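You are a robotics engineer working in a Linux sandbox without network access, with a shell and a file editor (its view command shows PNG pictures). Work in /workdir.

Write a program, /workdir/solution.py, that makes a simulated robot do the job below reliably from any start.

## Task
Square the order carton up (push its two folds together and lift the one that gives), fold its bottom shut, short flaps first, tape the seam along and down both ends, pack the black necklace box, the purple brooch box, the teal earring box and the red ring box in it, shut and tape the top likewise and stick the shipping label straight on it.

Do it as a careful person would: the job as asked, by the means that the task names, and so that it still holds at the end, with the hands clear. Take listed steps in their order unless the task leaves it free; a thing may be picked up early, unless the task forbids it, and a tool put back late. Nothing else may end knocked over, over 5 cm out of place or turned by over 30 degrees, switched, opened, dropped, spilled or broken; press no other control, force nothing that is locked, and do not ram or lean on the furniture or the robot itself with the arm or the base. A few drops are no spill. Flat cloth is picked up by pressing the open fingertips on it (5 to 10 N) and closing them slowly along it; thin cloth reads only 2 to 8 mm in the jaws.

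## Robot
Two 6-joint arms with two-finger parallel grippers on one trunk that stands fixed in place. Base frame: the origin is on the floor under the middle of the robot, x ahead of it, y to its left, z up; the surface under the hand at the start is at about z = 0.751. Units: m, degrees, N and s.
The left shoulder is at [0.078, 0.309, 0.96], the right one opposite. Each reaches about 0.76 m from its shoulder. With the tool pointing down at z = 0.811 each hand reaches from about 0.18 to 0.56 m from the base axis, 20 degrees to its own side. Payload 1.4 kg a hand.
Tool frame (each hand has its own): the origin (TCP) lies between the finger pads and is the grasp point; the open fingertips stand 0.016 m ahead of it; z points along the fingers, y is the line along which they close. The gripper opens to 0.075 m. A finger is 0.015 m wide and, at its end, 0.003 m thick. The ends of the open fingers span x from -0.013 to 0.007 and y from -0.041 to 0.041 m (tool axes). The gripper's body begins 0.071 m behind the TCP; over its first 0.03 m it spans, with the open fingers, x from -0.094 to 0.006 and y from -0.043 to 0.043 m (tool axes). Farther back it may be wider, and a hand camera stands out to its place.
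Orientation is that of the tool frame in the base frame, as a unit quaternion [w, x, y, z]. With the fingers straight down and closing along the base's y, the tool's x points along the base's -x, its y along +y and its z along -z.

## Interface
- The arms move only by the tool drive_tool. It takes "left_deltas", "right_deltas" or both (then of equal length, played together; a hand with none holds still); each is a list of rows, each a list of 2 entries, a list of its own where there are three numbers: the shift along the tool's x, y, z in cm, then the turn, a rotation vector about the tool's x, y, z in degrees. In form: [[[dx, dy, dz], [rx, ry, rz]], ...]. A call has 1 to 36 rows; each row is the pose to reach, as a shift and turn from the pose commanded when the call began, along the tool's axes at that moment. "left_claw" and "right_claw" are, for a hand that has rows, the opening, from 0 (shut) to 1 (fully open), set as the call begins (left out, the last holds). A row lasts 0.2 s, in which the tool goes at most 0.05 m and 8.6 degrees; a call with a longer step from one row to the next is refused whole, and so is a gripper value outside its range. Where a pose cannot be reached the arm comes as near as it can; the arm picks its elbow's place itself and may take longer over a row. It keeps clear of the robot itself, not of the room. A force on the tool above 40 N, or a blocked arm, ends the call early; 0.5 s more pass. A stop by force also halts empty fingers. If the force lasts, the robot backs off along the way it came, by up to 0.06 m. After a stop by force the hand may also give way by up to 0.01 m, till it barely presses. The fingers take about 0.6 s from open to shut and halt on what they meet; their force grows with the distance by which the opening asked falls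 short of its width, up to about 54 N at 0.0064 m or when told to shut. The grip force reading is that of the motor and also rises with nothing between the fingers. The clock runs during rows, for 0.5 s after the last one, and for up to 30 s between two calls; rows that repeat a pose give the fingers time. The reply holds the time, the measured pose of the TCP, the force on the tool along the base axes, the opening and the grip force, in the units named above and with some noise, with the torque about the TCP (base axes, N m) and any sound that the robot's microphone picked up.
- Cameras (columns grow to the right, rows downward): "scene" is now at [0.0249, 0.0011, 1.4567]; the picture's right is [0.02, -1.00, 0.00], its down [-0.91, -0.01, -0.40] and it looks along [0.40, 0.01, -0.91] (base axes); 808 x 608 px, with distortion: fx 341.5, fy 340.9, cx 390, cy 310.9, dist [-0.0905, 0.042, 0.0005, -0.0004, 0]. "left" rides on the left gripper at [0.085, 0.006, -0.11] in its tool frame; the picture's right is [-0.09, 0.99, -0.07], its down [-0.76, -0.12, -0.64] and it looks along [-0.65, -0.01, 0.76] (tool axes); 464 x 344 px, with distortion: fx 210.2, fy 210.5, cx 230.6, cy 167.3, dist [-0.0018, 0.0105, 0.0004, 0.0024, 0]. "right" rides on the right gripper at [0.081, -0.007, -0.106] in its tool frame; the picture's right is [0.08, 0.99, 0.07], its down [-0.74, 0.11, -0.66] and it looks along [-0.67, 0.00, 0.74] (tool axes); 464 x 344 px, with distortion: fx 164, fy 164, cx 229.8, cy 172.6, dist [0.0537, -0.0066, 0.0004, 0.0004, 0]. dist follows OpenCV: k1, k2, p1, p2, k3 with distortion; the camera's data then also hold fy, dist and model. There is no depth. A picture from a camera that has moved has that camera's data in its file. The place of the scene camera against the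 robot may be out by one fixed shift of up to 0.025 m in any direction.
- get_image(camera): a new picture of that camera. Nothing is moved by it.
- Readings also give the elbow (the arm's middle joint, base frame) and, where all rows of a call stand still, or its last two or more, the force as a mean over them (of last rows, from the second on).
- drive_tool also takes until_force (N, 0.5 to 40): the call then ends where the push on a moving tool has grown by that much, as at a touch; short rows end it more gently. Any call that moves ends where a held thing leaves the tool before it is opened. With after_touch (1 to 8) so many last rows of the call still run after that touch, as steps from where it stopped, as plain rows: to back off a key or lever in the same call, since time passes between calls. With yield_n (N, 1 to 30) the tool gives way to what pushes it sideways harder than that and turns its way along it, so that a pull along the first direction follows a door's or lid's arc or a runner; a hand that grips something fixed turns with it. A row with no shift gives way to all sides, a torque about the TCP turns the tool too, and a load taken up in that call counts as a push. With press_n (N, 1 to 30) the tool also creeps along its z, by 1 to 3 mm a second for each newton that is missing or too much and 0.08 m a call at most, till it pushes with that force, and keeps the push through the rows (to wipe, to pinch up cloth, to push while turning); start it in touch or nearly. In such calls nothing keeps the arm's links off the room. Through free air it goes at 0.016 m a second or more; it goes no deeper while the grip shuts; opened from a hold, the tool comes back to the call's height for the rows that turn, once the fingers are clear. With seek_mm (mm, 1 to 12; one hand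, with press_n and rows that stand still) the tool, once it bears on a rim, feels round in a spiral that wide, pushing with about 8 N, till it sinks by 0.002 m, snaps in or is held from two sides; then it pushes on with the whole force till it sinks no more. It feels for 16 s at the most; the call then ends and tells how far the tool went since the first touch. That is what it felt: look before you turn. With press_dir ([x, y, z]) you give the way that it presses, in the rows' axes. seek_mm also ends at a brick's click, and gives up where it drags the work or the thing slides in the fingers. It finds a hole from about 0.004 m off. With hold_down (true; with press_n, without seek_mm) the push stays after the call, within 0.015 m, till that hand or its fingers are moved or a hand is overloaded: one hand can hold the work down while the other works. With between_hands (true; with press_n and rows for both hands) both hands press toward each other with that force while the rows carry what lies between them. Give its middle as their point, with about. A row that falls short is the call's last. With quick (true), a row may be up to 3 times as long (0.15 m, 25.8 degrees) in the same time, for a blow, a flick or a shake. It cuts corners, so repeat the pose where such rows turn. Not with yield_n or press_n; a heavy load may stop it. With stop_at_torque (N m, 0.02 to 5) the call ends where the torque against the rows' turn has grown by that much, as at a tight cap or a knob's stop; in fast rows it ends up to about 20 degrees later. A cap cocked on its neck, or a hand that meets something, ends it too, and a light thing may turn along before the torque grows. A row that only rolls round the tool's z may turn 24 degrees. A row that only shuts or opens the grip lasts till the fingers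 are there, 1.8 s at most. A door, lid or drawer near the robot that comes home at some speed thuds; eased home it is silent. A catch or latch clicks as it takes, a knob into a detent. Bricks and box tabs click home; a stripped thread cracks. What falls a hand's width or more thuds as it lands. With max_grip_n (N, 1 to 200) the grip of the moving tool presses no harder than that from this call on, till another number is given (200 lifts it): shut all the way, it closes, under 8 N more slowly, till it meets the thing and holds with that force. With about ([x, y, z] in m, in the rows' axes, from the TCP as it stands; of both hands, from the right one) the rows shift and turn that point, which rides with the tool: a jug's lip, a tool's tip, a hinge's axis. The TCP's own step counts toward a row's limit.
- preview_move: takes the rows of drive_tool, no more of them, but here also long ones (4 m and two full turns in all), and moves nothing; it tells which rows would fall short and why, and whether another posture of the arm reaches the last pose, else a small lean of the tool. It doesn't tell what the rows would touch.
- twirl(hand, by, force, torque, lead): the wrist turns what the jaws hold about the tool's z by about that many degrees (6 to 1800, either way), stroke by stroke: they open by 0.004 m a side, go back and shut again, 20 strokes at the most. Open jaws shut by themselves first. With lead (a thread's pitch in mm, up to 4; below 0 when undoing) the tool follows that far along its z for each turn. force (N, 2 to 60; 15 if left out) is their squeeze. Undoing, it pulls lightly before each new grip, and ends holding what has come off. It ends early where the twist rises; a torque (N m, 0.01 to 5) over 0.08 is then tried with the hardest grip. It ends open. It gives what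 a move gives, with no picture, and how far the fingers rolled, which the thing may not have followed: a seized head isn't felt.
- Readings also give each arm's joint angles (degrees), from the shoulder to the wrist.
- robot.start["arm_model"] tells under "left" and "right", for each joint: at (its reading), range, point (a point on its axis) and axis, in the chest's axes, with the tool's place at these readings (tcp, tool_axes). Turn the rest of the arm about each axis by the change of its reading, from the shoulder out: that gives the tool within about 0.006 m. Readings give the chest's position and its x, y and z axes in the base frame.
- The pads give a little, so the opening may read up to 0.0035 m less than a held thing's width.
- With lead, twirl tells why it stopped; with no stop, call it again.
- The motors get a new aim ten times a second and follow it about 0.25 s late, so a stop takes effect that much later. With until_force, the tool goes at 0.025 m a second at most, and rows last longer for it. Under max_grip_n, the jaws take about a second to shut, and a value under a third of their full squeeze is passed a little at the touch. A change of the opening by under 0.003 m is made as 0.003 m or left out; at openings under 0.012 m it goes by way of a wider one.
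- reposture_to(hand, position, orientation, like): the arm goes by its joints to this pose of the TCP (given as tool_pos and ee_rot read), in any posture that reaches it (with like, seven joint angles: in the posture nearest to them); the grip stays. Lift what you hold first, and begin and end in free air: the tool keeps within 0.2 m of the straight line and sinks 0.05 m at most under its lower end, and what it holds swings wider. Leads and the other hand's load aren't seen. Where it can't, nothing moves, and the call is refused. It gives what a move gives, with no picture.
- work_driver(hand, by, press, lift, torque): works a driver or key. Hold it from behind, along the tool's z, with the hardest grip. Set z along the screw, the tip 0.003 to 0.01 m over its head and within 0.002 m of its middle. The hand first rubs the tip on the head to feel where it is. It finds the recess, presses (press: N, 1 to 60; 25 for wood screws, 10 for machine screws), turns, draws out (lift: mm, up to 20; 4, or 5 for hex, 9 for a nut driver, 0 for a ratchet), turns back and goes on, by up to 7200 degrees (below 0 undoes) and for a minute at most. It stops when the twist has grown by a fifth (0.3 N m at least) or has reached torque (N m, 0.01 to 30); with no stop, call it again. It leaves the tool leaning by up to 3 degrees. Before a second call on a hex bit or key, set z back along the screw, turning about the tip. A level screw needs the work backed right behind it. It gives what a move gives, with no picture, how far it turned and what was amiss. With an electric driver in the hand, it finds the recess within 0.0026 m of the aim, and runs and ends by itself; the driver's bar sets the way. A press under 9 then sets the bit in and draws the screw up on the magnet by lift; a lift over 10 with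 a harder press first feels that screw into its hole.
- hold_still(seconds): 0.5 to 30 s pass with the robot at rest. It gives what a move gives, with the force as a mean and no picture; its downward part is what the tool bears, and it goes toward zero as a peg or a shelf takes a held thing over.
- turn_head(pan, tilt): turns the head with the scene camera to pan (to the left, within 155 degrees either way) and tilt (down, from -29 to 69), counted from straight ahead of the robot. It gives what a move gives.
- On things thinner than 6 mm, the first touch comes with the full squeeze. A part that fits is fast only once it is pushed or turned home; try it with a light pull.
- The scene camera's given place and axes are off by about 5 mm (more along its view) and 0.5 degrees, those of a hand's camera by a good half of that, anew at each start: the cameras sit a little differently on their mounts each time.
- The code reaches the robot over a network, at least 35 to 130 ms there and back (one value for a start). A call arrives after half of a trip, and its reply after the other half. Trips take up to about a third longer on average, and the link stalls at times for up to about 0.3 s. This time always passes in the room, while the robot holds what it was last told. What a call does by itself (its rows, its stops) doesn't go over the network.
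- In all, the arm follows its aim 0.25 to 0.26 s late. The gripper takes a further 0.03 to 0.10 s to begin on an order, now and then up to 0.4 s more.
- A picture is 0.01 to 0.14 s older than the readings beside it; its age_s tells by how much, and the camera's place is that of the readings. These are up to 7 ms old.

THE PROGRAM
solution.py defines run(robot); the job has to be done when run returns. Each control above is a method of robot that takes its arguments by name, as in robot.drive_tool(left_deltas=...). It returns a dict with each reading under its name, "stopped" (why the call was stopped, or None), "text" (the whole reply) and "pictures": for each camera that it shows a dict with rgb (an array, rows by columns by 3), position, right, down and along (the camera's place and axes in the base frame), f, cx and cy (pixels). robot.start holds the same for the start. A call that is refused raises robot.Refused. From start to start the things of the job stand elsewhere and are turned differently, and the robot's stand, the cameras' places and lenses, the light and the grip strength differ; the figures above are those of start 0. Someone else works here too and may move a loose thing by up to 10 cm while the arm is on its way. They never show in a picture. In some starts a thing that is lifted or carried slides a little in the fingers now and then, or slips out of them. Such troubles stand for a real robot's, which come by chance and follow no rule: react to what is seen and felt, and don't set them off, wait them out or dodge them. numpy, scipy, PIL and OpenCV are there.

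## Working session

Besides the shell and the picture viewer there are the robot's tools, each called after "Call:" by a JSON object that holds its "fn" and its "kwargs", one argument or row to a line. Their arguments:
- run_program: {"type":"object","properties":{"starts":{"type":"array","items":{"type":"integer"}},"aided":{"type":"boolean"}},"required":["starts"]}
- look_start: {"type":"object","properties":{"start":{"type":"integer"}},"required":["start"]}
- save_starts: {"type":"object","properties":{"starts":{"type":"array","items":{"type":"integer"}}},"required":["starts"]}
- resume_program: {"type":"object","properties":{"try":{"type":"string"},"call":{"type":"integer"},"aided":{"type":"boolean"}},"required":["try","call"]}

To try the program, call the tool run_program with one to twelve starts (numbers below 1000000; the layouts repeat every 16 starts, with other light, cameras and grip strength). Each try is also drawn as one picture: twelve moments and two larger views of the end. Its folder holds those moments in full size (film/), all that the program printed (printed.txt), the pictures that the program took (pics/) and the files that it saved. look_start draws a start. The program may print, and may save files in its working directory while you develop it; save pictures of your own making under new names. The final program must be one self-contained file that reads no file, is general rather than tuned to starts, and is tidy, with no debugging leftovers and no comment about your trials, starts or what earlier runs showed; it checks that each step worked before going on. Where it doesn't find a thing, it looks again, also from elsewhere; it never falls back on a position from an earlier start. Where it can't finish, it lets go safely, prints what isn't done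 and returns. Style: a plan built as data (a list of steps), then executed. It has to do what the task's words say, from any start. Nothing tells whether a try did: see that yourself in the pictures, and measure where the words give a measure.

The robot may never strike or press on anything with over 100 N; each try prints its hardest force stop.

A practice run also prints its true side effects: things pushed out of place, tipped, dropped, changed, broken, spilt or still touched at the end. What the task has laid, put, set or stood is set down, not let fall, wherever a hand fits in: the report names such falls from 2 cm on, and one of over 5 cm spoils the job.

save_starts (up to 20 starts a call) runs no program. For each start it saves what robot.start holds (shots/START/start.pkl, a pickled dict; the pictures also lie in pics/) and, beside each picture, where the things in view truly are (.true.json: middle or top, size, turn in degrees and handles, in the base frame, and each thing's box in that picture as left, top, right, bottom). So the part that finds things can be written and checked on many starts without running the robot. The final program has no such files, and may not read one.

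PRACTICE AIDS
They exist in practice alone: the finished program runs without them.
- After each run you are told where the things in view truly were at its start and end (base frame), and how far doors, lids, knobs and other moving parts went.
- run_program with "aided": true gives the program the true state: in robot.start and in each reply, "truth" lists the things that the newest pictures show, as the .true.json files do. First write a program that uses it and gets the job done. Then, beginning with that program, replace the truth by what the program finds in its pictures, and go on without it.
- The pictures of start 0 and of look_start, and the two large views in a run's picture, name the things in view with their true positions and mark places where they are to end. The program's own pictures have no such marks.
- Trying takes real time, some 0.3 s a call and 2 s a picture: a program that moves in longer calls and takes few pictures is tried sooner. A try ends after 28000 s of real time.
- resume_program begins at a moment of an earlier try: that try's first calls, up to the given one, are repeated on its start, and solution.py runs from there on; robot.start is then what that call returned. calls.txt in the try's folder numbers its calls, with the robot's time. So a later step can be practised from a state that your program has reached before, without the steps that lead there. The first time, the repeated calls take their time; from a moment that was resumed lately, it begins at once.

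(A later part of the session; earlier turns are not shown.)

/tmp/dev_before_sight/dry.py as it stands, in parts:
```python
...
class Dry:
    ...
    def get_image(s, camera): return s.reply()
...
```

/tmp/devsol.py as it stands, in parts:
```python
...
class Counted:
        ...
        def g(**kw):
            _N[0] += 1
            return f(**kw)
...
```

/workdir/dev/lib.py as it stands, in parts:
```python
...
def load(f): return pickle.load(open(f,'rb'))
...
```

View /workdir/v/run123_last.png

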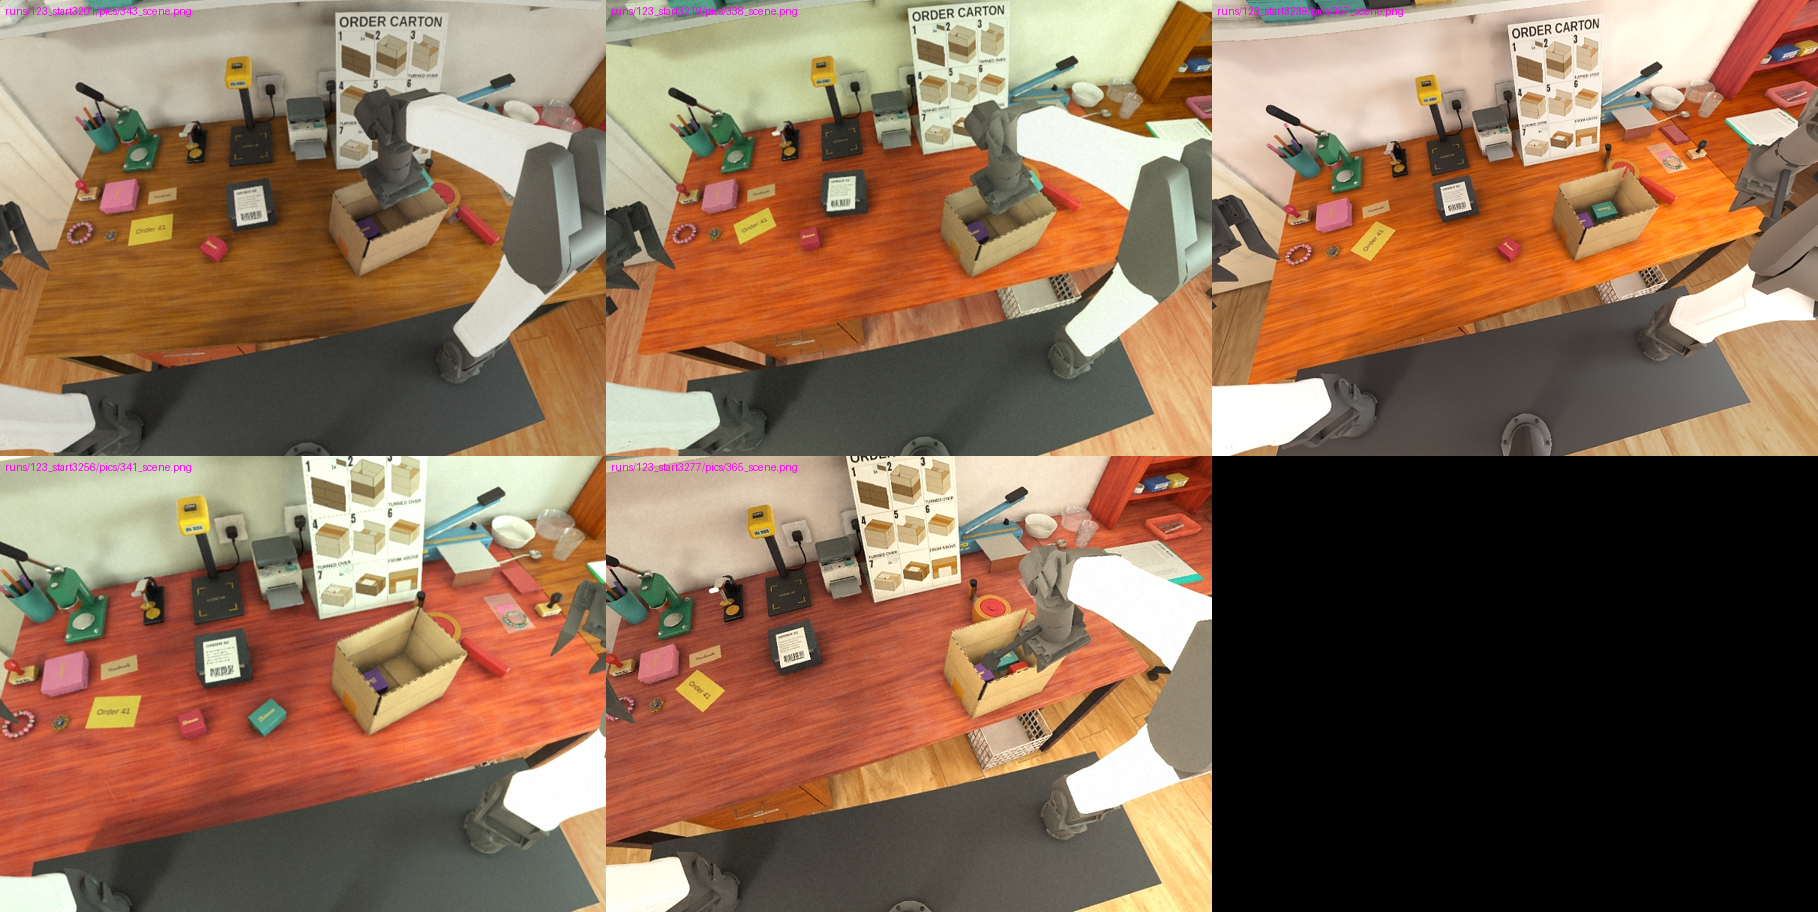

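Call:
{"fn": "run_program", "kwargs": {
  "starts": [3297,3315,3335,3352,3373]
}}

```text
start 3297: the program ran to its end; ended at 829 s after 494 calls; force stops 1, the hardest at 40 N; side effects: none; picture: runs/124_start3297/film.png
truly, at the start (base frame, m): black necklace box middle [0.345, 0.16, 0.76], turned -179.0 degrees; order carton inside top [0.353, -0.194, 0.822], turned -89.0 degrees; purple brooch box middle [0.308, 0.044, 0.762], turned -125.0 degrees; teal earring box middle [0.43, 0.061, 0.761], turned -117.0 degrees; red ring box middle [0.457, 0.141, 0.766], turned -132.0 degrees; shipping label middle [0.533, 0.03, 0.822], turned -90.0 degrees; order carton front bottom flap middle [0.311, -0.195, 0.748], turned to 0.0 degrees (shut 90.0, open 0.0); order carton left bottom flap middle [0.314, -0.162, 0.754], turned to 0.0 degrees (shut 90.0, open 0.0); order carton back bottom flap middle [0.313, -0.34, 0.756], turned to 0.0 degrees (shut 90.0, open 0.0); order carton left wall middle [0.395, -0.161, 0.754], turned to 2.0 degrees (shut 90.0, open 0.0); order carton back wall middle [0.397, -0.339, 0.756], turned to 178.0 degrees (shut 90.0, open 0.0); order carton front top flap middle [0.479, -0.193, 0.748], turned to 0.0 degrees (shut 90.0, open 0.0); order carton left top flap middle [0.475, -0.16, 0.754], turned to 0.0 degrees (shut 90.0, open 0.0); order carton back top flap middle [0.481, -0.337, 0.756], turned to 0.0 degrees (shut 90.0, open 0.0); red tape gun middle [0.447, -0.514, 0.775], turned 19.0 degrees; flower brooch middle [0.569, 0.436, 0.751], turned 174.0 degrees
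truly, at the end (base frame, m): order carton middle [0.405, -0.264, 0.795], turned 135.0 degrees; red ring box middle [0.491, -0.268, 0.773], turned 46.0 degrees; shipping label middle [0.436, -0.227, 0.844], turned -135.0 degrees; red tape gun middle [0.45, -0.511, 0.775], turned 23.0 degrees; order carton front top flap middle [0.431, -0.238, 0.843], turned to 90.3 degrees (shut 90.0, open 0.0); flower brooch middle [0.569, 0.436, 0.751], turned 174.0 degrees; order slip middle [0.569, 0.321, 0.747], turned -91.0 degrees; order carton left top flap middle [0.503, -0.26, 0.839], turned to 90.0 degrees (shut 90.0, open 0.0); bead bracelet middle [0.599, 0.534, 0.753]; order carton left wall middle [0.53, -0.285, 0.795], turned to 87.4 degrees (shut 90.0, open 0.0); order carton front bottom flap middle [0.431, -0.238, 0.748], turned to 90.0 degrees (shut 90.0, open 0.0); order carton right top flap middle [0.406, -0.159, 0.839], turned to 90.0 degrees (shut 90.0, open 0.0); order carton back top flap middle [0.479, -0.181, 0.843], turned to 90.3 degrees (shut 90.0, open 0.0); bracelet sleeve middle [0.506, -0.763, 0.752], turned -96.0 degrees; order carton right wall middle [0.379, -0.134, 0.795], turned to 87.4 degrees (shut 90.0, open 0.0); gift box lid middle [0.698, 0.419, 0.773], turned 177.0 degrees
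truly, parts that move: order carton front bottom flap turns from 90 (shut) to 0 (open) degrees: 0 at the start, -5.6 to 90.4 on the way, 90 at the end; order carton left bottom flap turns from 90 (shut) to 0 (open) degrees: 0 at the start, 0 to 165.1 on the way, 89.9 at the end; order carton back bottom flap turns from 90 (shut) to 0 (open) degrees: 0 at the start, -7.4 to 90.3 on the way, 90 at the end; order carton left wall turns from 90 (shut) to 0 (open) degrees: 2 at the start, 2 to 135 on the way, 87.4 at the end; order carton back wall turns from 90 (shut) to 0 (open) degrees: 178 at the start, 45 to 178 on the way, 92.6 at the end; order carton front top flap turns from 90 (shut) to 0 (open) degrees: 0 at the start, -0.7 to 90.4 on the way, 90.3 at the end; order carton left top flap turns from 90 (shut) to 0 (open) degrees: 0 at the start, -0.2 to 128.6 on the way, 90 at the end; order carton back top flap turns from 90 (shut) to 0 (open) degrees: 0 at the start, -3.4 to 90.3 on the way, 90.3 at the end
The order is packed, taped and labelled.

start 3315: the program ran to its end; ended at 834 s after 492 calls; force stops 0; side effects: none; picture: runs/124_start3315/film.png
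truly, at the start (base frame, m): order carton middle [0.466, -0.129, 0.746], turned -87.0 degrees; black necklace box middle [0.392, 0.201, 0.759], turned -120.0 degrees; order carton inside top [0.424, -0.131, 0.82], turned -87.0 degrees; purple brooch box middle [0.351, 0.082, 0.761], turned -90.0 degrees; teal earring box middle [0.457, 0.096, 0.76], turned -101.0 degrees; red ring box middle [0.498, 0.204, 0.765], turned -83.0 degrees; shipping label middle [0.595, 0.101, 0.82], turned -95.0 degrees; order carton front bottom flap middle [0.382, -0.133, 0.746], turned to 0.0 degrees (shut 90.0, open 0.0); order carton left bottom flap middle [0.384, -0.101, 0.752], turned to 0.0 degrees (shut 90.0, open 0.0); order carton back bottom flap middle [0.389, -0.278, 0.755], turned to 0.0 degrees (shut 90.0, open 0.0); order carton left wall middle [0.465, -0.097, 0.752], turned to 2.0 degrees (shut 90.0, open 0.0); order carton back wall middle [0.473, -0.274, 0.755], turned to 178.0 degrees (shut 90.0, open 0.0); order carton left top flap middle [0.545, -0.093, 0.752], turned to 0.0 degrees (shut 90.0, open 0.0); order carton front top flap middle [0.55, -0.126, 0.746], turned to 0.0 degrees (shut 90.0, open 0.0); order carton back top flap middle [0.557, -0.27, 0.755], turned to 0.0 degrees (shut 90.0, open 0.0); flower brooch middle [0.588, 0.503, 0.75], turned -180.0 degrees
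truly, at the end (base frame, m): order carton middle [0.405, -0.269, 0.794], turned 133.0 degrees; order carton inside top [0.459, -0.218, 0.752], turned 133.0 degrees; red ring box middle [0.488, -0.275, 0.771], turned 131.0 degrees; shipping label middle [0.441, -0.237, 0.843], turned -137.0 degrees; order carton front top flap middle [0.432, -0.244, 0.841], turned to 90.3 degrees (shut 90.0, open 0.0); order carton left top flap middle [0.504, -0.268, 0.838], turned to 90.0 degrees (shut 90.0, open 0.0); flower brooch middle [0.588, 0.503, 0.75], turned -180.0 degrees; order slip middle [0.595, 0.382, 0.745], turned -68.0 degrees; red tape gun middle [0.553, -0.452, 0.774], turned 37.0 degrees; order carton left wall middle [0.53, -0.294, 0.794], turned to 87.5 degrees (shut 90.0, open 0.0); order carton right top flap middle [0.411, -0.164, 0.838], turned to 90.0 degrees (shut 90.0, open 0.0); order carton back top flap middle [0.482, -0.189, 0.841], turned to 90.3 degrees (shut 90.0, open 0.0); bead bracelet middle [0.608, 0.603, 0.751]
truly, parts that move: order carton front bottom flap turns from 90 (shut) to 0 (open) degrees: 0 at the start, -1.4 to 90.4 on the way, 90.1 at the end; order carton left bottom flap turns from 90 (shut) to 0 (open) degrees: 0 at the start, 0 to 165.8 on the way, 89.9 at the end; order carton back bottom flap turns from 90 (shut) to 0 (open) degrees: 0 at the start, -9.5 to 90.3 on the way, 90 at the end; order carton left wall turns from 90 (shut) to 0 (open) degrees: 2 at the start, 2 to 135 on the way, 87.5 at the end; order carton back wall turns from 90 (shut) to 0 (open) degrees: 178 at the start, 45 to 178 on the way, 92.5 at the end; order carton left top flap turns from 90 (shut) to 0 (open) degrees: 0 at the start, -0.3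 to 128.5 on the way, 90 at the end; order carton front top flap turns from 90 (shut) to 0 (open) degrees: 0 at the start, -0.8 to 90.3 on the way, 90.3 at the end; order carton back top flap turns from 90 (shut) to 0 (open) degrees: 0 at the start, -2.7 to 90.3 on the way, 90.3 at the end
The order is packed, taped and labelled.

start 3335: the program ran to its end; ended at 830 s after 494 calls; force stops 0; side effects: none; picture: runs/124_start3335/film.png
truly, at the start (base frame, m): order carton middle [0.462, -0.236, 0.755], turned -105.0 degrees; black necklace box middle [0.317, 0.195, 0.767], turned -85.0 degrees; order carton inside top [0.421, -0.225, 0.829], turned -105.0 degrees; purple brooch box middle [0.315, 0.069, 0.769], turned -83.0 degrees; teal earring box middle [0.455, 0.046, 0.768], turned -87.0 degrees; red ring box middle [0.437, 0.135, 0.773], turned -79.0 degrees; shipping label middle [0.57, 0.08, 0.829], turned -85.0 degrees; order carton front bottom flap middle [0.381, -0.214, 0.755], turned to 0.0 degrees (shut 90.0, open 0.0); order carton left bottom flap middle [0.392, -0.183, 0.761], turned to 0.0 degrees (shut 90.0, open 0.0); order carton back bottom flap middle [0.342, -0.353, 0.763], turned to 0.0 degrees (shut 90.0, open 0.0); order carton left wall middle [0.47, -0.204, 0.761], turned to 2.0 degrees (shut 90.0, open 0.0); order carton back wall middle [0.423, -0.376, 0.763], turned to 178.0 degrees (shut 90.0, open 0.0); flower brooch middle [0.506, 0.476, 0.758], turned -175.0 degrees; order carton front top flap middle [0.543, -0.258, 0.755], turned to 0.0 degrees (shut 90.0, open 0.0); order carton left top flap middle [0.548, -0.226, 0.761], turned to 0.0 degrees (shut 90.0, open 0.0); order carton back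 top flap middle [0.504, -0.398, 0.763], turned to 0.0 degrees (shut 90.0, open 0.0)
truly, at the end (base frame, m): order carton middle [0.402, -0.264, 0.802], turned 134.0 degrees; red ring box middle [0.492, -0.271, 0.78], turned 43.0 degrees; shipping label middle [0.441, -0.233, 0.851], turned -137.0 degrees; flower brooch middle [0.506, 0.476, 0.758], turned -175.0 degrees; order slip middle [0.523, 0.356, 0.754], turned -37.0 degrees; order carton front top flap middle [0.429, -0.239, 0.849], turned to 90.3 degrees (shut 90.0, open 0.0); bead bracelet middle [0.517, 0.577, 0.759]; order carton left top flap middle [0.501, -0.263, 0.846], turned to 90.0 degrees (shut 90.0, open 0.0); red tape gun middle [0.552, -0.496, 0.782], turned 15.0 degrees; gift box lid middle [0.636, 0.482, 0.78], turned -172.0 degrees; order carton left wall middle [0.528, -0.288, 0.802], turned to 87.9 degrees (shut 90.0, open 0.0); gift box middle [0.636, 0.482, 0.768], turned -172.0 degrees; order carton right top flap middle [0.407, -0.16, 0.846], turned to 90.0 degrees (shut 90.0, open 0.0); order carton back top flap middle [0.479, -0.184, 0.85], turned to 90.3 degrees (shut 90.0, open 0.0); hang tag middle [0.647, 0.358, 0.754], turned -80.0 degrees
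truly, parts that move: order carton front bottom flap turns from 90 (shut) to 0 (open) degrees: 0 at the start, -6.5 to 90.4 on the way, 90.1 at the end; order carton left bottom flap turns from 90 (shut) to 0 (open) degrees: 0 at the start, 0 to 158.8 on the way, 89.9 at the end; order carton back bottom flap turns from 90 (shut) to 0 (open) degrees: 0 at the start, -7.5 to 90.3 on the way, 90 at the end; order carton left wall turns from 90 (shut) to 0 (open) degrees: 2 at the start, 2 to 135 on the way, 87.9 at the end; order carton back wall turns from 90 (shut) to 0 (open) degrees: 178 at the start, 45 to 178 on the way, 92.1 at the end; order carton front top flap turns from 90 (shut) to 0 (open) degrees: 0 at the start, -0.9 to 90.3 on the way, 90.3 at the end; order carton left top flap turns from 90 (shut) to 0 (open) degrees: 0 at the start, -0.2 to 128.6 on the way, 90 at the end; order carton back top flap turns from 90 (shut) to 0 (open) degrees: 0 at the start, -3.2 to 90.3 on the way, 90.3 at the end
The order is packed, taped and labelled.

start 3352: the program ran to its end; ended at 863 s after 508 calls; force stops 0; side effects: none; picture: runs/124_start3352/film.png
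truly, at the start (base frame, m): black necklace box middle [0.324, 0.234, 0.769], turned 12.0 degrees; order carton inside top [0.322, -0.15, 0.831], turned -109.0 degrees; purple brooch box middle [0.278, 0.08, 0.771], turned -103.0 degrees; teal earring box middle [0.394, 0.107, 0.77], turned -87.0 degrees; red ring box middle [0.402, 0.187, 0.775], turned -79.0 degrees; shipping label middle [0.527, 0.104, 0.83], turned -89.0 degrees; order carton left wall middle [0.373, -0.133, 0.763], turned to 2.0 degrees (shut 90.0, open 0.0); order carton back wall middle [0.314, -0.3, 0.765], turned to 178.0 degrees (shut 90.0, open 0.0); order carton front bottom flap middle [0.283, -0.136, 0.757], turned to 0.0 degrees (shut 90.0, open 0.0); order carton left bottom flap middle [0.297, -0.106, 0.763], turned to 0.0 degrees (shut 90.0, open 0.0); order carton back bottom flap middle [0.235, -0.273, 0.765], turned to 0.0 degrees (shut 90.0, open 0.0); order carton front top flap middle [0.442, -0.191, 0.757], turned to 0.0 degrees (shut 90.0, open 0.0); order carton left top flap middle [0.449, -0.159, 0.763], turned to 0.0 degrees (shut 90.0, open 0.0); order carton back top flap middle [0.394, -0.328, 0.765], turned to 0.0 degrees (shut 90.0, open 0.0); flower brooch middle [0.481, 0.504, 0.76], turned -178.0 degrees; order slip middle [0.487, 0.38, 0.755], turned -99.0 degrees
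truly, at the end (base frame, m): order carton middle [0.401, -0.267, 0.804], turned 134.0 degrees; red ring box middle [0.492, -0.275, 0.781], turned 41.0 degrees; shipping label middle [0.441, -0.237, 0.853], turned -136.0 degrees; order slip middle [0.487, 0.38, 0.755], turned -99.0 degrees; flower brooch middle [0.481, 0.504, 0.76], turned -178.0 degrees; red tape gun middle [0.492, -0.448, 0.784], turned 14.0 degrees; order carton front top flap middle [0.427, -0.241, 0.851], turned to 90.3 degrees (shut 90.0, open 0.0); bead bracelet middle [0.497, 0.604, 0.761]; order carton left top flap middle [0.499, -0.265, 0.848], turned to 90.0 degrees (shut 90.0, open 0.0); gift box lid middle [0.611, 0.504, 0.782], turned -175.0 degrees; gift box middle [0.611, 0.504, 0.77], turned -175.0 degrees; hang tag middle [0.616, 0.379, 0.755], turned -83.0 degrees; order carton left wall middle [0.526, -0.29, 0.804], turned to 87.3 degrees (shut 90.0, open 0.0); order carton right top flap middle [0.404, -0.162, 0.848], turned to 90.0 degrees (shut 90.0, open 0.0); order carton back top flap middle [0.476, -0.185, 0.851], turned to 90.3 degrees (shut 90.0, open 0.0); order carton right wall middle [0.378, -0.137, 0.804], turned to 87.3 degrees (shut 90.0, open 0.0)
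truly, parts that move: order carton left wall turns from 90 (shut) to 0 (open) degrees: 2 at the start, 2 to 135 on the way, 87.3 at the end; order carton back wall turns from 90 (shut) to 0 (open) degrees: 178 at the start, 45 to 178 on the way, 92.7 at the end; order carton front bottom flap turns from 90 (shut) to 0 (open) degrees: 0 at the start, -1 to 90.4 on the way, 90.1 at the end; order carton left bottom flap turns from 90 (shut) to 0 (open) degrees: 0 at the start, -0.4 to 161.5 on the way, 89.9 at the end; order carton back bottom flap turns from 90 (shut) to 0 (open) degrees: 0 at the start, -14 to 90.3 on the way, 90 at the end; order carton front top flap turns from 90 (shut) to 0 (open) degrees: 0 at the start, -0.8 to 90.3 on the way, 90.3 at the end; order carton left top flap turns from 90 (shut) to 0 (open) degrees: 0 at the start, -0.5 to 128.6 on the way, 90 at the end; order carton back top flap turns from 90 (shut) to 0 (open) degrees: 0 at the start, -3.2 to 90.3 on the way, 90.3 at the end
The order is packed, taped and labelled.

start 3373: the program ran to its end; ended at 814 s after 495 calls; force stops 0; side effects: none; picture: runs/124_start3373/film.png
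truly, at the start (base frame, m): order carton middle [0.472, -0.063, 0.75], turned -109.0 degrees; black necklace box middle [0.342, 0.292, 0.762], turned 154.0 degrees; order carton inside top [0.433, -0.049, 0.824], turned -109.0 degrees; purple brooch box middle [0.351, 0.145, 0.764], turned -119.0 degrees; teal earring box middle [0.481, 0.152, 0.763], turned -81.0 degrees; red ring box middle [0.465, 0.256, 0.768], turned -65.0 degrees; shipping label middle [0.593, 0.178, 0.824], turned -82.0 degrees; order carton back bottom flap middle [0.346, -0.173, 0.758], turned to 0.0 degrees (shut 90.0, open 0.0); order carton front bottom flap middle [0.393, -0.036, 0.75], turned to 0.0 degrees (shut 90.0, open 0.0); order carton left bottom flap middle [0.406, -0.006, 0.756], turned to 0.0 degrees (shut 90.0, open 0.0); order carton back wall middle [0.426, -0.2, 0.758], turned to 178.0 degrees (shut 90.0, open 0.0); order carton left wall middle [0.483, -0.032, 0.756], turned to 2.0 degrees (shut 90.0, open 0.0); label feeder middle [0.619, 0.181, 0.786], turned -82.0 degrees; order carton back top flap middle [0.506, -0.227, 0.758], turned to 0.0 degrees (shut 90.0, open 0.0); order carton front top flap middle [0.552, -0.089, 0.75], turned to 0.0 degrees (shut 90.0, open 0.0); order carton left top flap middle [0.559, -0.057, 0.756], turned to 0.0 degrees (shut 90.0, open 0.0)
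truly, at the end (base frame, m): order carton middle [0.403, -0.271, 0.797], turned 134.0 degrees; red ring box middle [0.492, -0.281, 0.775], turned 134.0 degrees; shipping label middle [0.443, -0.243, 0.846], turned -137.0 degrees; order carton front top flap middle [0.43, -0.245, 0.845], turned to 90.3 degrees (shut 90.0, open 0.0); order slip middle [0.563, 0.461, 0.749], turned -134.0 degrees; order carton left top flap middle [0.502, -0.268, 0.841], turned to 90.0 degrees (shut 90.0, open 0.0); flower brooch middle [0.538, 0.578, 0.753], turned -173.0 degrees; order carton left wall middle [0.529, -0.294, 0.797], turned to 87.4 degrees (shut 90.0, open 0.0); order carton right top flap middle [0.407, -0.166, 0.841], turned to 90.0 degrees (shut 90.0, open 0.0); order carton back top flap middle [0.479, -0.189, 0.845], turned to 90.3 degrees (shut 90.0, open 0.0); bead bracelet middle [0.546, 0.68, 0.755]; order carton right wall middle [0.381, -0.14, 0.797], turned to 87.4 degrees (shut 90.0, open 0.0); red tape gun middle [0.61, -0.41, 0.777], turned 11.0 degrees
truly, parts that move: order carton back bottom flap turns from 90 (shut) to 0 (open) degrees: 0 at the start, -7 to 90.3 on the way, 90.1 at the end; order carton front bottom flap turns from 90 (shut) to 0 (open) degrees: 0 at the start, -3.1 to 90.4 on the way, 90.1 at the end; order carton left bottom flap turns from 90 (shut) to 0 (open) degrees: 0 at the start, 0 to 164.4 on the way, 89.7 at the end; order carton back wall turns from 90 (shut) to 0 (open) degrees: 178 at the start, 45 to 178 on the way, 92.6 at the end; order carton left wall turns from 90 (shut) to 0 (open) degrees: 2 at the start, 2 to 135 on the way, 87.4 at the end; order carton back top flap turns from 90 (shut) to 0 (open)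 degrees: 0 at the start, -2.1 to 90.3 on the way, 90.3 at the end; order carton front top flap turns from 90 (shut) to 0 (open) degrees: 0 at the start, -1.4 to 90.3 on the way, 90.3 at the end; order carton left top flap turns from 90 (shut) to 0 (open) degrees: 0 at the start, -0.2 to 128.5 on the way, 90 at the end
The order is packed, taped and labelled.
```

```bash
cd /workdir && grep -v -E "^[0-9]+ [0-9.]+ s (drive_tool|get_image|turn_head|hold_still|reposture_to|preview_move)$" runs/124_start3297/calls.txt | head; ls runs/124_start3297 runs/124_start3297/film; python3 -c "
from PIL import Image, ImageDraw
import glob, json, numpy as np
ds=sorted(glob.glob('runs/124_*'))
def crop(f,p,r=95):
    c=json.load(open(f[:-4]+'.json'))
    d=np.array(p)-c['position']; z=d@c['along']
    u=c['cx']+c['f']*(d@c['right'])/z; v=c['cy']+c['f']*(d@c['down'])/z
    r=r*c['f']/380
    return Image.open(f).convert('RGB').crop((int(u-r),int(v-r),int(u+r),int(v+r))).resize((380,380),Image.LANCZOS)
m=Image.new('RGB',(5*380,380))
for k,d in enumerate(ds):
    f=sorted(glob.glob(d+'/pics/*_scene.png'))[-1]
    i=crop(f,(0.455,-0.21,0.82))
    ImageDraw.Draw(i).text((5,5),f[5:],fill=(255,255,255))
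    m.paste(i,(k*380,0))
m.save('v/run124_end.png')
for d in ds: print(d,[f.split('/')[-1][:3] for f in sorted(glob.glob(d+'/pics/*_scene.png')) if 345<int(f.split('/')[-1][:3])<420])
"
```

```text
runs/124_start3297:
calls.txt
film
film.png
pics
printed.txt
solution.py

runs/124_start3297/film:
00_0s.png
01_88s.png
02_234s.png
03_344s.png
04_459s.png
05_531s.png
06_589s.png
07_683s.png
08_773s.png
09_786s.png
10_828s.png
11_829s.png
runs/124_start3297 ['347', '348', '359', '366', '373', '375', '382', '385', '397', '399', '415', '418']
runs/124_start3315 ['348', '349', '360', '367', '374', '376', '383', '386', '398', '400', '416', '419']
runs/124_start3335 ['355', '362', '369', '371', '378', '381', '393', '395', '411', '414']
runs/124_start3352 ['347', '358', '359', '370', '377', '384', '386', '393', '396', '408', '410']
runs/124_start3373 ['355', '362', '369', '371', '378', '381', '393', '395', '411', '414']
```

View /workdir/v/run124_end.png

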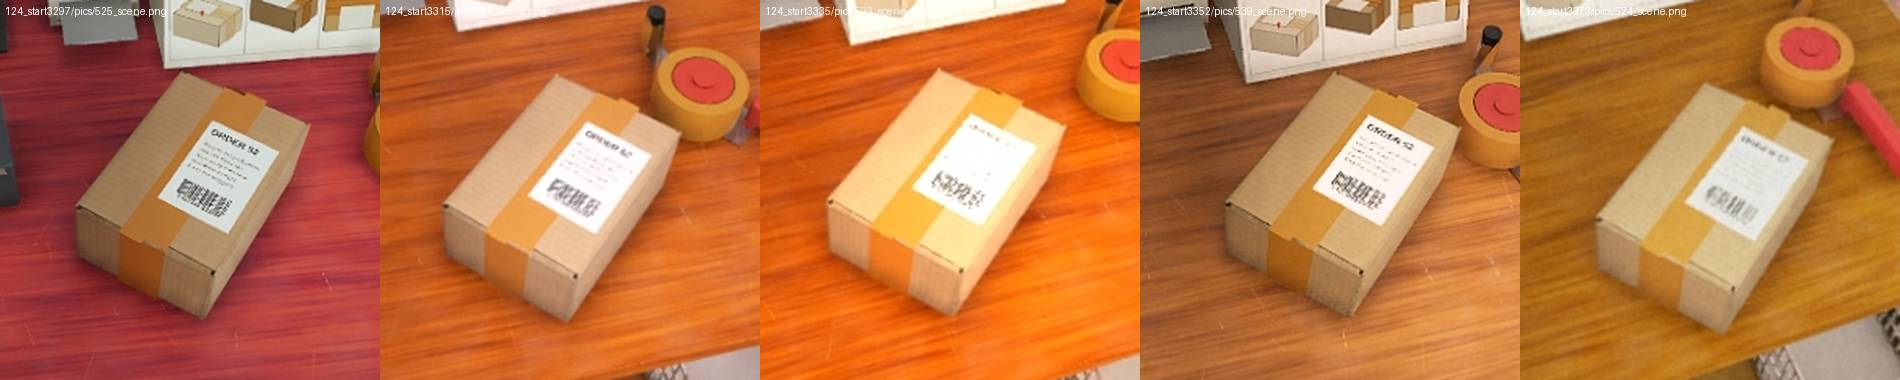

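```bash
cd /workdir && cmp solution.py dev/final_120.txt && echo final && python3 -c "
from PIL import Image, ImageDraw
import glob, json, numpy as np
ds=sorted(glob.glob('runs/124_*'))
def crop(f,p,r=95):
    c=json.load(open(f[:-4]+'.json'))
    d=np.array(p)-c['position']; z=d@c['along']
    u=c['cx']+c['f']*(d@c['right'])/z; v=c['cy']+c['f']*(d@c['down'])/z
    r=r*c['f']/380
    return Image.open(f).convert('RGB').crop((int(u-r),int(v-r),int(u+r),int(v+r))).resize((380,380),Image.LANCZOS)
m=Image.new('RGB',(5*380,380+282))
for k,(d,n) in enumerate(zip(ds,(373,374,369,384,369))):
    f=f'{d}/pics/{n}_scene.png'
    i=crop(f,(0.43,-0.22,0.83),110)
    ImageDraw.Draw(i).text((5,5),f[5:],fill=(255,255,255))
    m.paste(i,(k*380,0))
    rs=[g for g in sorted(glob.glob(d+'/pics/*_right.png')) if int(g.split('/')[-1][:3])<=n]
    print(rs[-3:])
    m.paste(Image.open(rs[-1]).convert('RGB').resize((380,282)),(k*380,380))
m.save('v/run124_pack.png')
"; grep -n -i -E "stop|force" runs/124_start3297/calls.txt | head; grep -n "until_force\|stopped" solution.py | head -20
```

```text
final
['runs/124_start3297/pics/345_right.png', 'runs/124_start3297/pics/361_right.png', 'runs/124_start3297/pics/371_right.png']
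['runs/124_start3315/pics/346_right.png', 'runs/124_start3315/pics/362_right.png', 'runs/124_start3315/pics/372_right.png']
['runs/124_start3335/pics/341_right.png', 'runs/124_start3335/pics/357_right.png', 'runs/124_start3335/pics/367_right.png']
['runs/124_start3352/pics/356_right.png', 'runs/124_start3352/pics/372_right.png', 'runs/124_start3352/pics/382_right.png']
['runs/124_start3373/pics/341_right.png', 'runs/124_start3373/pics/357_right.png', 'runs/124_start3373/pics/367_right.png']
289:        """One call of drive_tool. Returns why it was stopped, or None."""
300:        stopped = reply["stopped"] or ("out of reach" in reply["text"] and "out of reach") or None
301:        if stopped:
304:        return stopped
326:            stopped = self.send({h: path[i:i + 36] for h, path in poses.items()}, {} if i else claws or {}, **options)
327:            if stopped:
328:                return stopped
954:        raise Trouble(f"the {hand} arm was stopped on its way")
1133:        stopped = self.rig.line(goals, **options)
1134:        if stopped and "left the tool" in stopped and not any(len(self.room.load[h]) for h in goals):
1137:            stopped = self.rig.line(goals, **{**options, "push": push})
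1138:        check(not stopped, f"a move was stopped ({stopped})")
```

View /workdir/v/run124_pack.png

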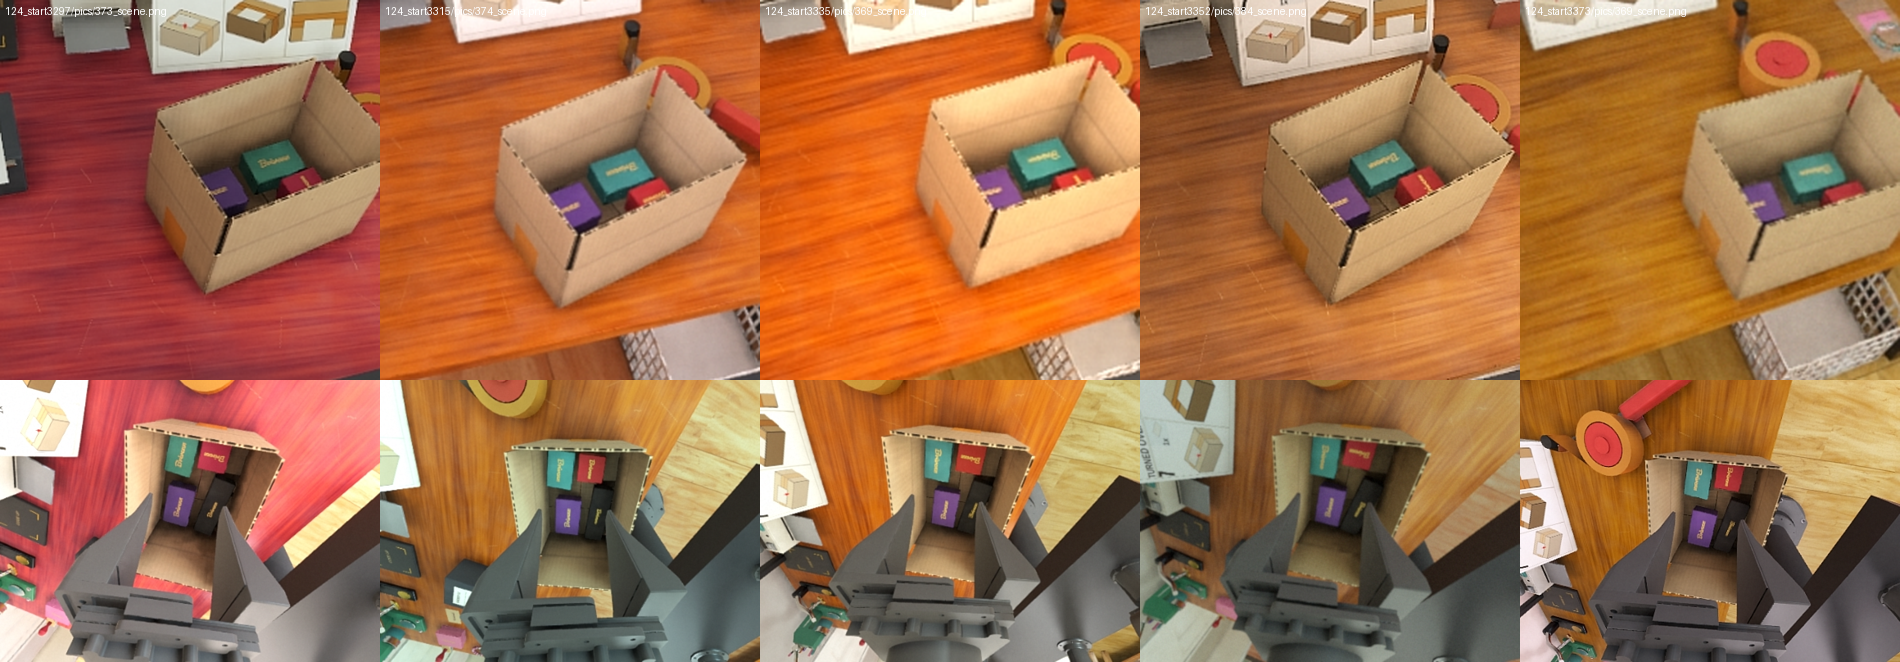

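```bash
cd /workdir && cp dev/final_120.txt solution.py && cat >> solution.py <<'EOF'


_run = run
def run(robot):
    import traceback
    class Spy:
        def __getattr__(self, name):
            thing = getattr(robot, name)
            if name not in ("drive_tool", "reposture_to"):
                return thing
            def call(**kw):
                reply = thing(**kw)
                if reply["stopped"]:
                    print("STOP", reply["clock"], reply["stopped"], [f"{f.name}:{f.lineno}" for f in traceback.extract_stack()[-8:-1]])
                    print({k: reply[k] for k in reply if k.endswith(("tool_pos", "wrist_force", "finger_gap"))})
                    robot.get_image(camera="scene")
                return reply
            return call
    _run(Spy())
EOF
python3 -m py_compile solution.py && echo ok
```

```text
ok
```

Call:
{"fn": "run_program", "kwargs": {
  "starts": [3297],
  "aided": true
}}

```text
start 3297: the program ran to its end; ended at 805 s after 484 calls; force stops 0; side effects: none; picture: runs/125_start3297/film.png
truly, at the start (base frame, m): black necklace box middle [0.345, 0.16, 0.76], turned -179.0 degrees; order carton inside top [0.353, -0.194, 0.822], turned -89.0 degrees; purple brooch box middle [0.308, 0.044, 0.762], turned -125.0 degrees; teal earring box middle [0.43, 0.061, 0.761], turned -117.0 degrees; red ring box middle [0.457, 0.141, 0.766], turned -132.0 degrees; shipping label middle [0.533, 0.03, 0.822], turned -90.0 degrees; order carton front bottom flap middle [0.311, -0.195, 0.748], turned to 0.0 degrees (shut 90.0, open 0.0); order carton left bottom flap middle [0.314, -0.162, 0.754], turned to 0.0 degrees (shut 90.0, open 0.0); order carton back bottom flap middle [0.313, -0.34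, 0.756], turned to 0.0 degrees (shut 90.0, open 0.0); order carton left wall middle [0.395, -0.161, 0.754], turned to 2.0 degrees (shut 90.0, open 0.0); order carton back wall middle [0.397, -0.339, 0.756], turned to 178.0 degrees (shut 90.0, open 0.0); order carton front top flap middle [0.479, -0.193, 0.748], turned to 0.0 degrees (shut 90.0, open 0.0); order carton left top flap middle [0.475, -0.16, 0.754], turned to 0.0 degrees (shut 90.0, open 0.0); order carton back top flap middle [0.481, -0.337, 0.756], turned to 0.0 degrees (shut 90.0, open 0.0); red tape gun middle [0.447, -0.514, 0.775], turned 19.0 degrees; flower brooch middle [0.569, 0.436, 0.751], turned 174.0 degrees
truly, at the end (base frame, m): order carton middle [0.401, -0.263, 0.795], turned 134.0 degrees; order carton inside top [0.454, -0.211, 0.753], turned 134.0 degrees; red ring box middle [0.486, -0.267, 0.773], turned 42.0 degrees; shipping label middle [0.436, -0.227, 0.844], turned -136.0 degrees; red tape gun middle [0.452, -0.513, 0.775], turned 23.0 degrees; order carton front top flap middle [0.427, -0.237, 0.843], turned to 90.3 degrees (shut 90.0, open 0.0); flower brooch middle [0.569, 0.436, 0.751], turned 174.0 degrees; order slip middle [0.569, 0.321, 0.747], turned -91.0 degrees; order carton left top flap middle [0.499, -0.261, 0.839], turned to 90.0 degrees (shut 90.0, open 0.0); bead bracelet middle [0.599, 0.534, 0.753]; order carton left wall middle [0.526, -0.286, 0.795], turned to 87.4 degrees (shut 90.0, open 0.0); order carton front bottom flap middle [0.427, -0.237, 0.748], turned to 90.0 degrees (shut 90.0, open 0.0); order carton right top flap middle [0.405, -0.157, 0.839], turned to 90.0 degrees (shut 90.0, open 0.0); order carton back top flap middle [0.477,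 -0.181, 0.843], turned to 90.3 degrees (shut 90.0, open 0.0); bracelet sleeve middle [0.506, -0.763, 0.752], turned -96.0 degrees; gift box lid middle [0.698, 0.419, 0.773], turned 177.0 degrees
truly, parts that move: order carton front bottom flap turns from 90 (shut) to 0 (open) degrees: 0 at the start, -6.7 to 90.4 on the way, 90 at the end; order carton left bottom flap turns from 90 (shut) to 0 (open) degrees: 0 at the start, 0 to 161.7 on the way, 89.8 at the end; order carton back bottom flap turns from 90 (shut) to 0 (open) degrees: 0 at the start, -7.6 to 90.3 on the way, 90 at the end; order carton left wall turns from 90 (shut) to 0 (open) degrees: 2 at the start, 2 to 92.6 on the way, 87.4 at the end; order carton back wall turns from 90 (shut) to 0 (open) degrees: 178 at the start, 45 to 178 on the way, 92.6 at the end; order carton front top flap turns from 90 (shut) to 0 (open) degrees: 0 at the start, -0.7 to 90.4 on the way, 90.3 at the end; order carton left top flap turns from 90 (shut) to 0 (open) degrees: 0 at the start, -0.3 to 128.6 on the way, 90 at the end; order carton back top flap turns from 90 (shut) to 0 (open) degrees: 0 at the start, -2.9 to 90.3 on the way, 90.3 at the end
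The order is packed, taped and labelled.
```

```bash
cd /workdir && cp solution.py dev/probe_spy.txt && cp dev/final_120.txt solution.py && cmp solution.py runs/124_start3297/solution.py && echo restored
```

```text
restored
```

```bash
cd /workdir && python3 - <<'EOF'
import numpy as np
def load(p):
    rows=[l.split() for l in open(p) if l[0].isdigit()]
    t=[0]+[float(r[1]) for r in rows]
    return [(int(r[0]),r[3],t[i+1]-t[i],t[i+1]) for i,r in enumerate(rows)]
a=load('runs/124_start3297/calls.txt'); b=load('runs/125_start3297/calls.txt')
n,m=len(a),len(b); D=np.zeros((n+1,m+1)); D[:,0]=np.arange(n+1); D[0]=np.arange(m+1)
cost=lambda x,y: 3 if x[1]!=y[1] else min(1.8,abs(x[2]-y[2]))
for i in range(n):
    for j in range(m): D[i+1,j+1]=min(D[i,j]+cost(a[i],b[j]),D[i,j+1]+1,D[i+1,j]+1)
i,j=n,m; out=[]
while i or j:
    if i and j and abs(D[i,j]-D[i-1,j-1]-cost(a[i-1],b[j-1]))<1e-9:
        i-=1;j-=1
        if abs(a[i][2]-b[j][2])>0.65: out.append(f"diff {a[i][0]} t={a[i][3]} {a[i][1]} {a[i][2]:.1f} vs {b[j][2]:.1f}")
    elif i and abs(D[i,j]-D[i-1,j]-1)<1e-9: i-=1; out.append(f"only A {a[i][0]} t={a[i][3]} {a[i][1]} {a[i][2]:.1f}")
    else: j-=1; out.append(f"only B {b[j][0]} t={b[j][3]} {b[j][1]} {b[j][2]:.1f}")
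print("\n".join(out[::-1]))
EOF
sed -n 286,330p solution.py; sed -n 935,956p solution.py; sed -n 1128,1140p solution.py; grep -n "rig\.\(line\|send\|follow\|claw\|grip\)" solution.py
```

```text
only A 56 t=60.6 get_image 0.0
only A 57 t=62.8 drive_tool 2.2
only A 58 t=63.5 reposture_to 0.7
only A 59 t=64.3 reposture_to 0.8
only A 60 t=65.3 hold_still 1.0
only A 61 t=66.5 drive_tool 1.2
only A 62 t=67.4 drive_tool 0.9
only A 63 t=68.6 drive_tool 1.2
only A 64 t=70.8 drive_tool 2.2
only A 65 t=70.9 get_image 0.1
only A 66 t=72.5 get_image 1.6
only A 67 t=82.9 drive_tool 10.4
diff 84 t=115.5 drive_tool 4.0 vs 2.8
diff 112 t=187.0 drive_tool 7.7 vs 6.7
diff 214 t=360.5 drive_tool 9.6 vs 8.7
diff 451 t=757.0 drive_tool 8.7 vs 9.9
only B 440 t=731.4 drive_tool 0.9
only B 454 t=752.1 drive_tool 0.9
        return reply

    def send(self, poses, claws, **options):
        """One call of drive_tool. Returns why it was stopped, or None."""
        for h, path in poses.items():
            p0, R0 = self.arm[h].sent
            options[h + "_deltas"] = [[(100 * R0.T @ (p - p0)).tolist(), rotvec(R0.T @ R).tolist()] for p, R in path]
            if h in claws:
                options[h + "_claw"] = self.arm[h].claw = float(np.clip(claws[h], 0, 1))
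            if any(d > 0.049 or a > 8.5 for d, a in map(apart, [(p0, R0)] + path, path)):
                options["quick"] = True
        reply = self.take(self.robot.drive_tool(**options))
        for h, path in poses.items():
            self.arm[h].sent = path[-1]
        stopped = reply["stopped"] or ("out of reach" in reply["text"] and "out of reach") or None
        if stopped:
            for h in HANDS:
                self.regain(h)
        return stopped

    def regain(self, hand):
        """After a stop the commanded pose is unknown: command the present one afresh."""
        arm = self.arm[hand]
        arm.want, arm.way, arm.push = arm.q, np.zeros(6), np.zeros(3)
        arm.sent = arm.kin.pose(arm.q)
        with suppress(self.robot.Refused):
            self.take(self.robot.reposture_to(hand=hand, position=arm.sent[0].tolist(), orientation=to_quat(arm.sent[1]),
                                              like=list(self.reply[hand + "_joint angles"])))

    def play(self, paths, claws=None, push=None, **options):
        """Follow lists of joint angles, one per row."""
        n = max(len(path) for path in paths.values())
        before = {h: (self.arm[h].want, self.arm[h].way, self.arm[h].push) for h in paths}
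        try:
            poses = {h: self.arm[h].commands(list(path) + [path[-1]] * (n - len(path)), (push or {}).get(h)) for h, path in paths.items()}
        except Trouble:
            for h, state in before.items():
                self.arm[h].want, self.arm[h].way, self.arm[h].push = state
            raise
        for i in range(0, n, 36):
            stopped = self.send({h: path[i:i + 36] for h, path in poses.items()}, {} if i else claws or {}, **options)
            if stopped:
                return stopped
        return None

                        break
            if len(links) == 2:
                found.append(links[0] + links[1][-2::-1])
                if len(found) == 5:
                    break
        if not found:
            check(want > 0.01, f"the {hand} arm finds no clear way")
            return self.route(hand, goal, gap, 0.005)
        return min(found, key=lambda chain: sum(map(length, chain, chain[1:])))[1:]

    def go(self, hand, goal, claw=None):
        """Through free air to a pose or to joint angles."""
        arm = self.rig.arm[hand]
        goal = arm.joints(goal) if isinstance(goal, tuple) else np.array(goal, float)
        gap = max(arm.gap, FULL_GAP * (claw or 0))
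        for _ in range(2):
            step = 0.035 if len(self.load[hand]) else 0.05
            if not self.rig.swing({hand: self.route(hand, goal, gap)}, {} if claw is None else {hand: claw}, step):
                return
        raise Trouble(f"the {hand} arm was stopped on its way")


    def move(self, goals, **options):
        """Straight moves, given as poses by hand or as a list of such."""
        if isinstance(goals, list):
            goals = {h: [g[h] for g in goals] for h in goals[0]}
        push = {h: self.arm[h].push for h in goals}
        stopped = self.rig.line(goals, **options)
        if stopped and "left the tool" in stopped and not any(len(self.room.load[h]) for h in goals):
            push.update(options.get("push", {}))
            goals, push = ({h: v[-1] if isinstance(v, list) else v for h, v in by_hand.items()} for by_hand in (goals, push))
            stopped = self.rig.line(goals, **{**options, "push": push})
        check(not stopped, f"a move was stopped ({stopped})")

    def go(self, hand, goal, gap=None):
1133:        stopped = self.rig.line(goals, **options)
1137:            stopped = self.rig.line(goals, **{**options, "push": push})
1144:        self.rig.grip({h: gap / FULL_GAP for h in ([hands] if isinstance(hands, str) else hands)}, **options)
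1409:    job.rig.grip({hand: arm.claw})
```

```bash
cd /workdir && sed -n 40,72p runs/124_start3297/calls.txt | tr '\n' ';'; echo; sed -n 40,62p runs/125_start3297/calls.txt | tr '\n' ';'; echo; ls runs/124_start3297/pics | grep png | head -40 | tr '\n' ' '; echo; ls runs/125_start3297/pics | grep png | head -32 | tr '\n' ' '; echo; grep -n "^def \|^PLAN" solution.py | sed -n 30,90p | tr '\n' ';'
```

```text
40 30.2 s get_image;41 30.9 s get_image;42 31.4 s get_image;43 32.0 s get_image;44 33.0 s get_image;45 33.8 s get_image;46 34.7 s get_image;47 37.1 s drive_tool;48 38.3 s drive_tool;49 47.8 s drive_tool;50 47.8 s get_image;51 51.7 s drive_tool;52 52.9 s drive_tool;53 54.6 s drive_tool;54 54.7 s get_image;55 60.6 s drive_tool;56 60.6 s get_image;57 62.8 s drive_tool;58 63.5 s reposture_to;59 64.3 s reposture_to;60 65.3 s hold_still;61 66.5 s drive_tool;62 67.4 s drive_tool;63 68.6 s drive_tool;64 70.8 s drive_tool;65 70.9 s get_image;66 72.5 s get_image;67 82.9 s drive_tool;68 83.0 s get_image;69 86.9 s drive_tool;70 88.1 s drive_tool;71 90.3 s drive_tool;72 90.3 s get_image;
40 29.4 s get_image;41 30.0 s get_image;42 30.4 s get_image;43 31.0 s get_image;44 31.8 s get_image;45 32.6 s get_image;46 33.5 s get_image;47 35.8 s drive_tool;48 37.0 s drive_tool;49 46.1 s drive_tool;50 46.2 s get_image;51 50.0 s drive_tool;52 51.2 s drive_tool;53 53.0 s drive_tool;54 53.0 s get_image;55 59.0 s drive_tool;56 59.1 s get_image;57 62.9 s drive_tool;58 64.1 s drive_tool;59 66.2 s drive_tool;60 66.3 s get_image;61 72.9 s drive_tool;62 75.0 s drive_tool;
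000_left.png 000_right.png 000_scene.png 004_left.png 005_right.png 009_left.png 010_right.png 013_left.png 014_right.png 018_left.png 019_right.png 022_left.png 023_right.png 027_left.png 028_right.png 031_left.png 032_right.png 035_left.png 036_right.png 040_left.png 041_right.png 043_scene.png 044_scene.png 045_scene.png 046_scene.png 047_scene.png 048_scene.png 049_scene.png 050_scene.png 055_scene.png 060_scene.png 063_scene.png 073_scene.png 074_scene.png 077_scene.png 082_scene.png 086_scene.png 104_scene.png 107_scene.png 116_scene.png 
000_left.png 000_right.png 000_scene.png 004_left.png 005_right.png 009_left.png 010_right.png 013_left.png 014_right.png 018_left.png 019_right.png 022_left.png 023_right.png 027_left.png 028_right.png 031_left.png 032_right.png 035_left.png 036_right.png 040_left.png 041_right.png 043_scene.png 044_scene.png 045_scene.png 046_scene.png 047_scene.png 048_scene.png 049_scene.png 050_scene.png 055_scene.png 060_scene.png 063_scene.png 
718:def backdrop(points):;736:def block(centre, axes, size):;741:def distances(points, blocks):;749:def skin(sections, spacing=0.011):;766:def hand_balls(pose, gap):;775:def link_balls(kin, q):;786:def filled(blocks, spacing=0.025):;795:def tune(cost, usual, spread, rounds=7, batch=30):;1073:def resting_gun(spot, R):;1091:def bearing(v):;1095:def other_hand(hand):;1099:def raised(pose, by):;1103:def backed(pose, by):;1107:def leaning(way, pitch):;1112:def touch(point, toward, R, gap=0.0):;1195:def best(finds):;1200:def size_of(colours):;1204:def find_box(view, name, size, centre, reach, barred=None):;1221:def find_label(view, centre, reach, yaws):;1233:def find_held_label(view, tip, way):;1246:def circle(radius, z, n=90):;1253:def hub_contrast(view, gun, shifts=NONE):;1261:def fit_hub(view, model, x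, spread, reaches=(0.004, 0.003)):;1282:def find_gun(view, centre, reach):;1297:def gun_spots():;1312:def facing(view, gun):;1316:def gun_colours(view, gun):;1321:def find_fallen_gun(view, centre, reach, colours, screens):;1344:def find_flat_carton(view, level):;1356:def tints(view, flat):;1362:def taped(view, carton, colours):;1369:def find_carton(view, guess, colours):;1398:def look_down_on(job, hand, spot):;1415:def see(job, name, find, enough, near, camera="scene"):;1434:def see_carton(job):;1445:def find_on_table(job, view, name, size, near, reach):;1454:def follow_the_rest(job):;1467:def check_unmoved(job):;1474:def note_gun(job, gun):;1484:def see_gun(job, camera="scene"):;1496:def see_box(job, name, camera="scene"):;1509:def see_label(job):;1516:def check_gun_held(job):;1520:def see_held_gun(job):;1543:def see_held_label(job, way):;1553:def look_around(job):;1567:def knows_all_things(job):;1571:def look_again(job):;1585:def opening_hands(c, x, angle, off=0.0, up=0.0):;1597:def flap_grasp(c, x, gap=0.0, off=0.0):;1605:def flap_pinch(c, side, way, pitch, aside=0.0, up=0.0):;1611:def opening_cost(job, c, x, want=0.012):;1620:def opening_plan(job):;1624:def pushed(place, push):;1636:def gulf(a, b):;1641:def opening_place(job):;1652:def first_pushes(job, goal):;1678:def place_flat_carton(job):;1716:def open_carton(job):;1751:def stand_carton_up(job):;1788:def is_square(job):;
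```

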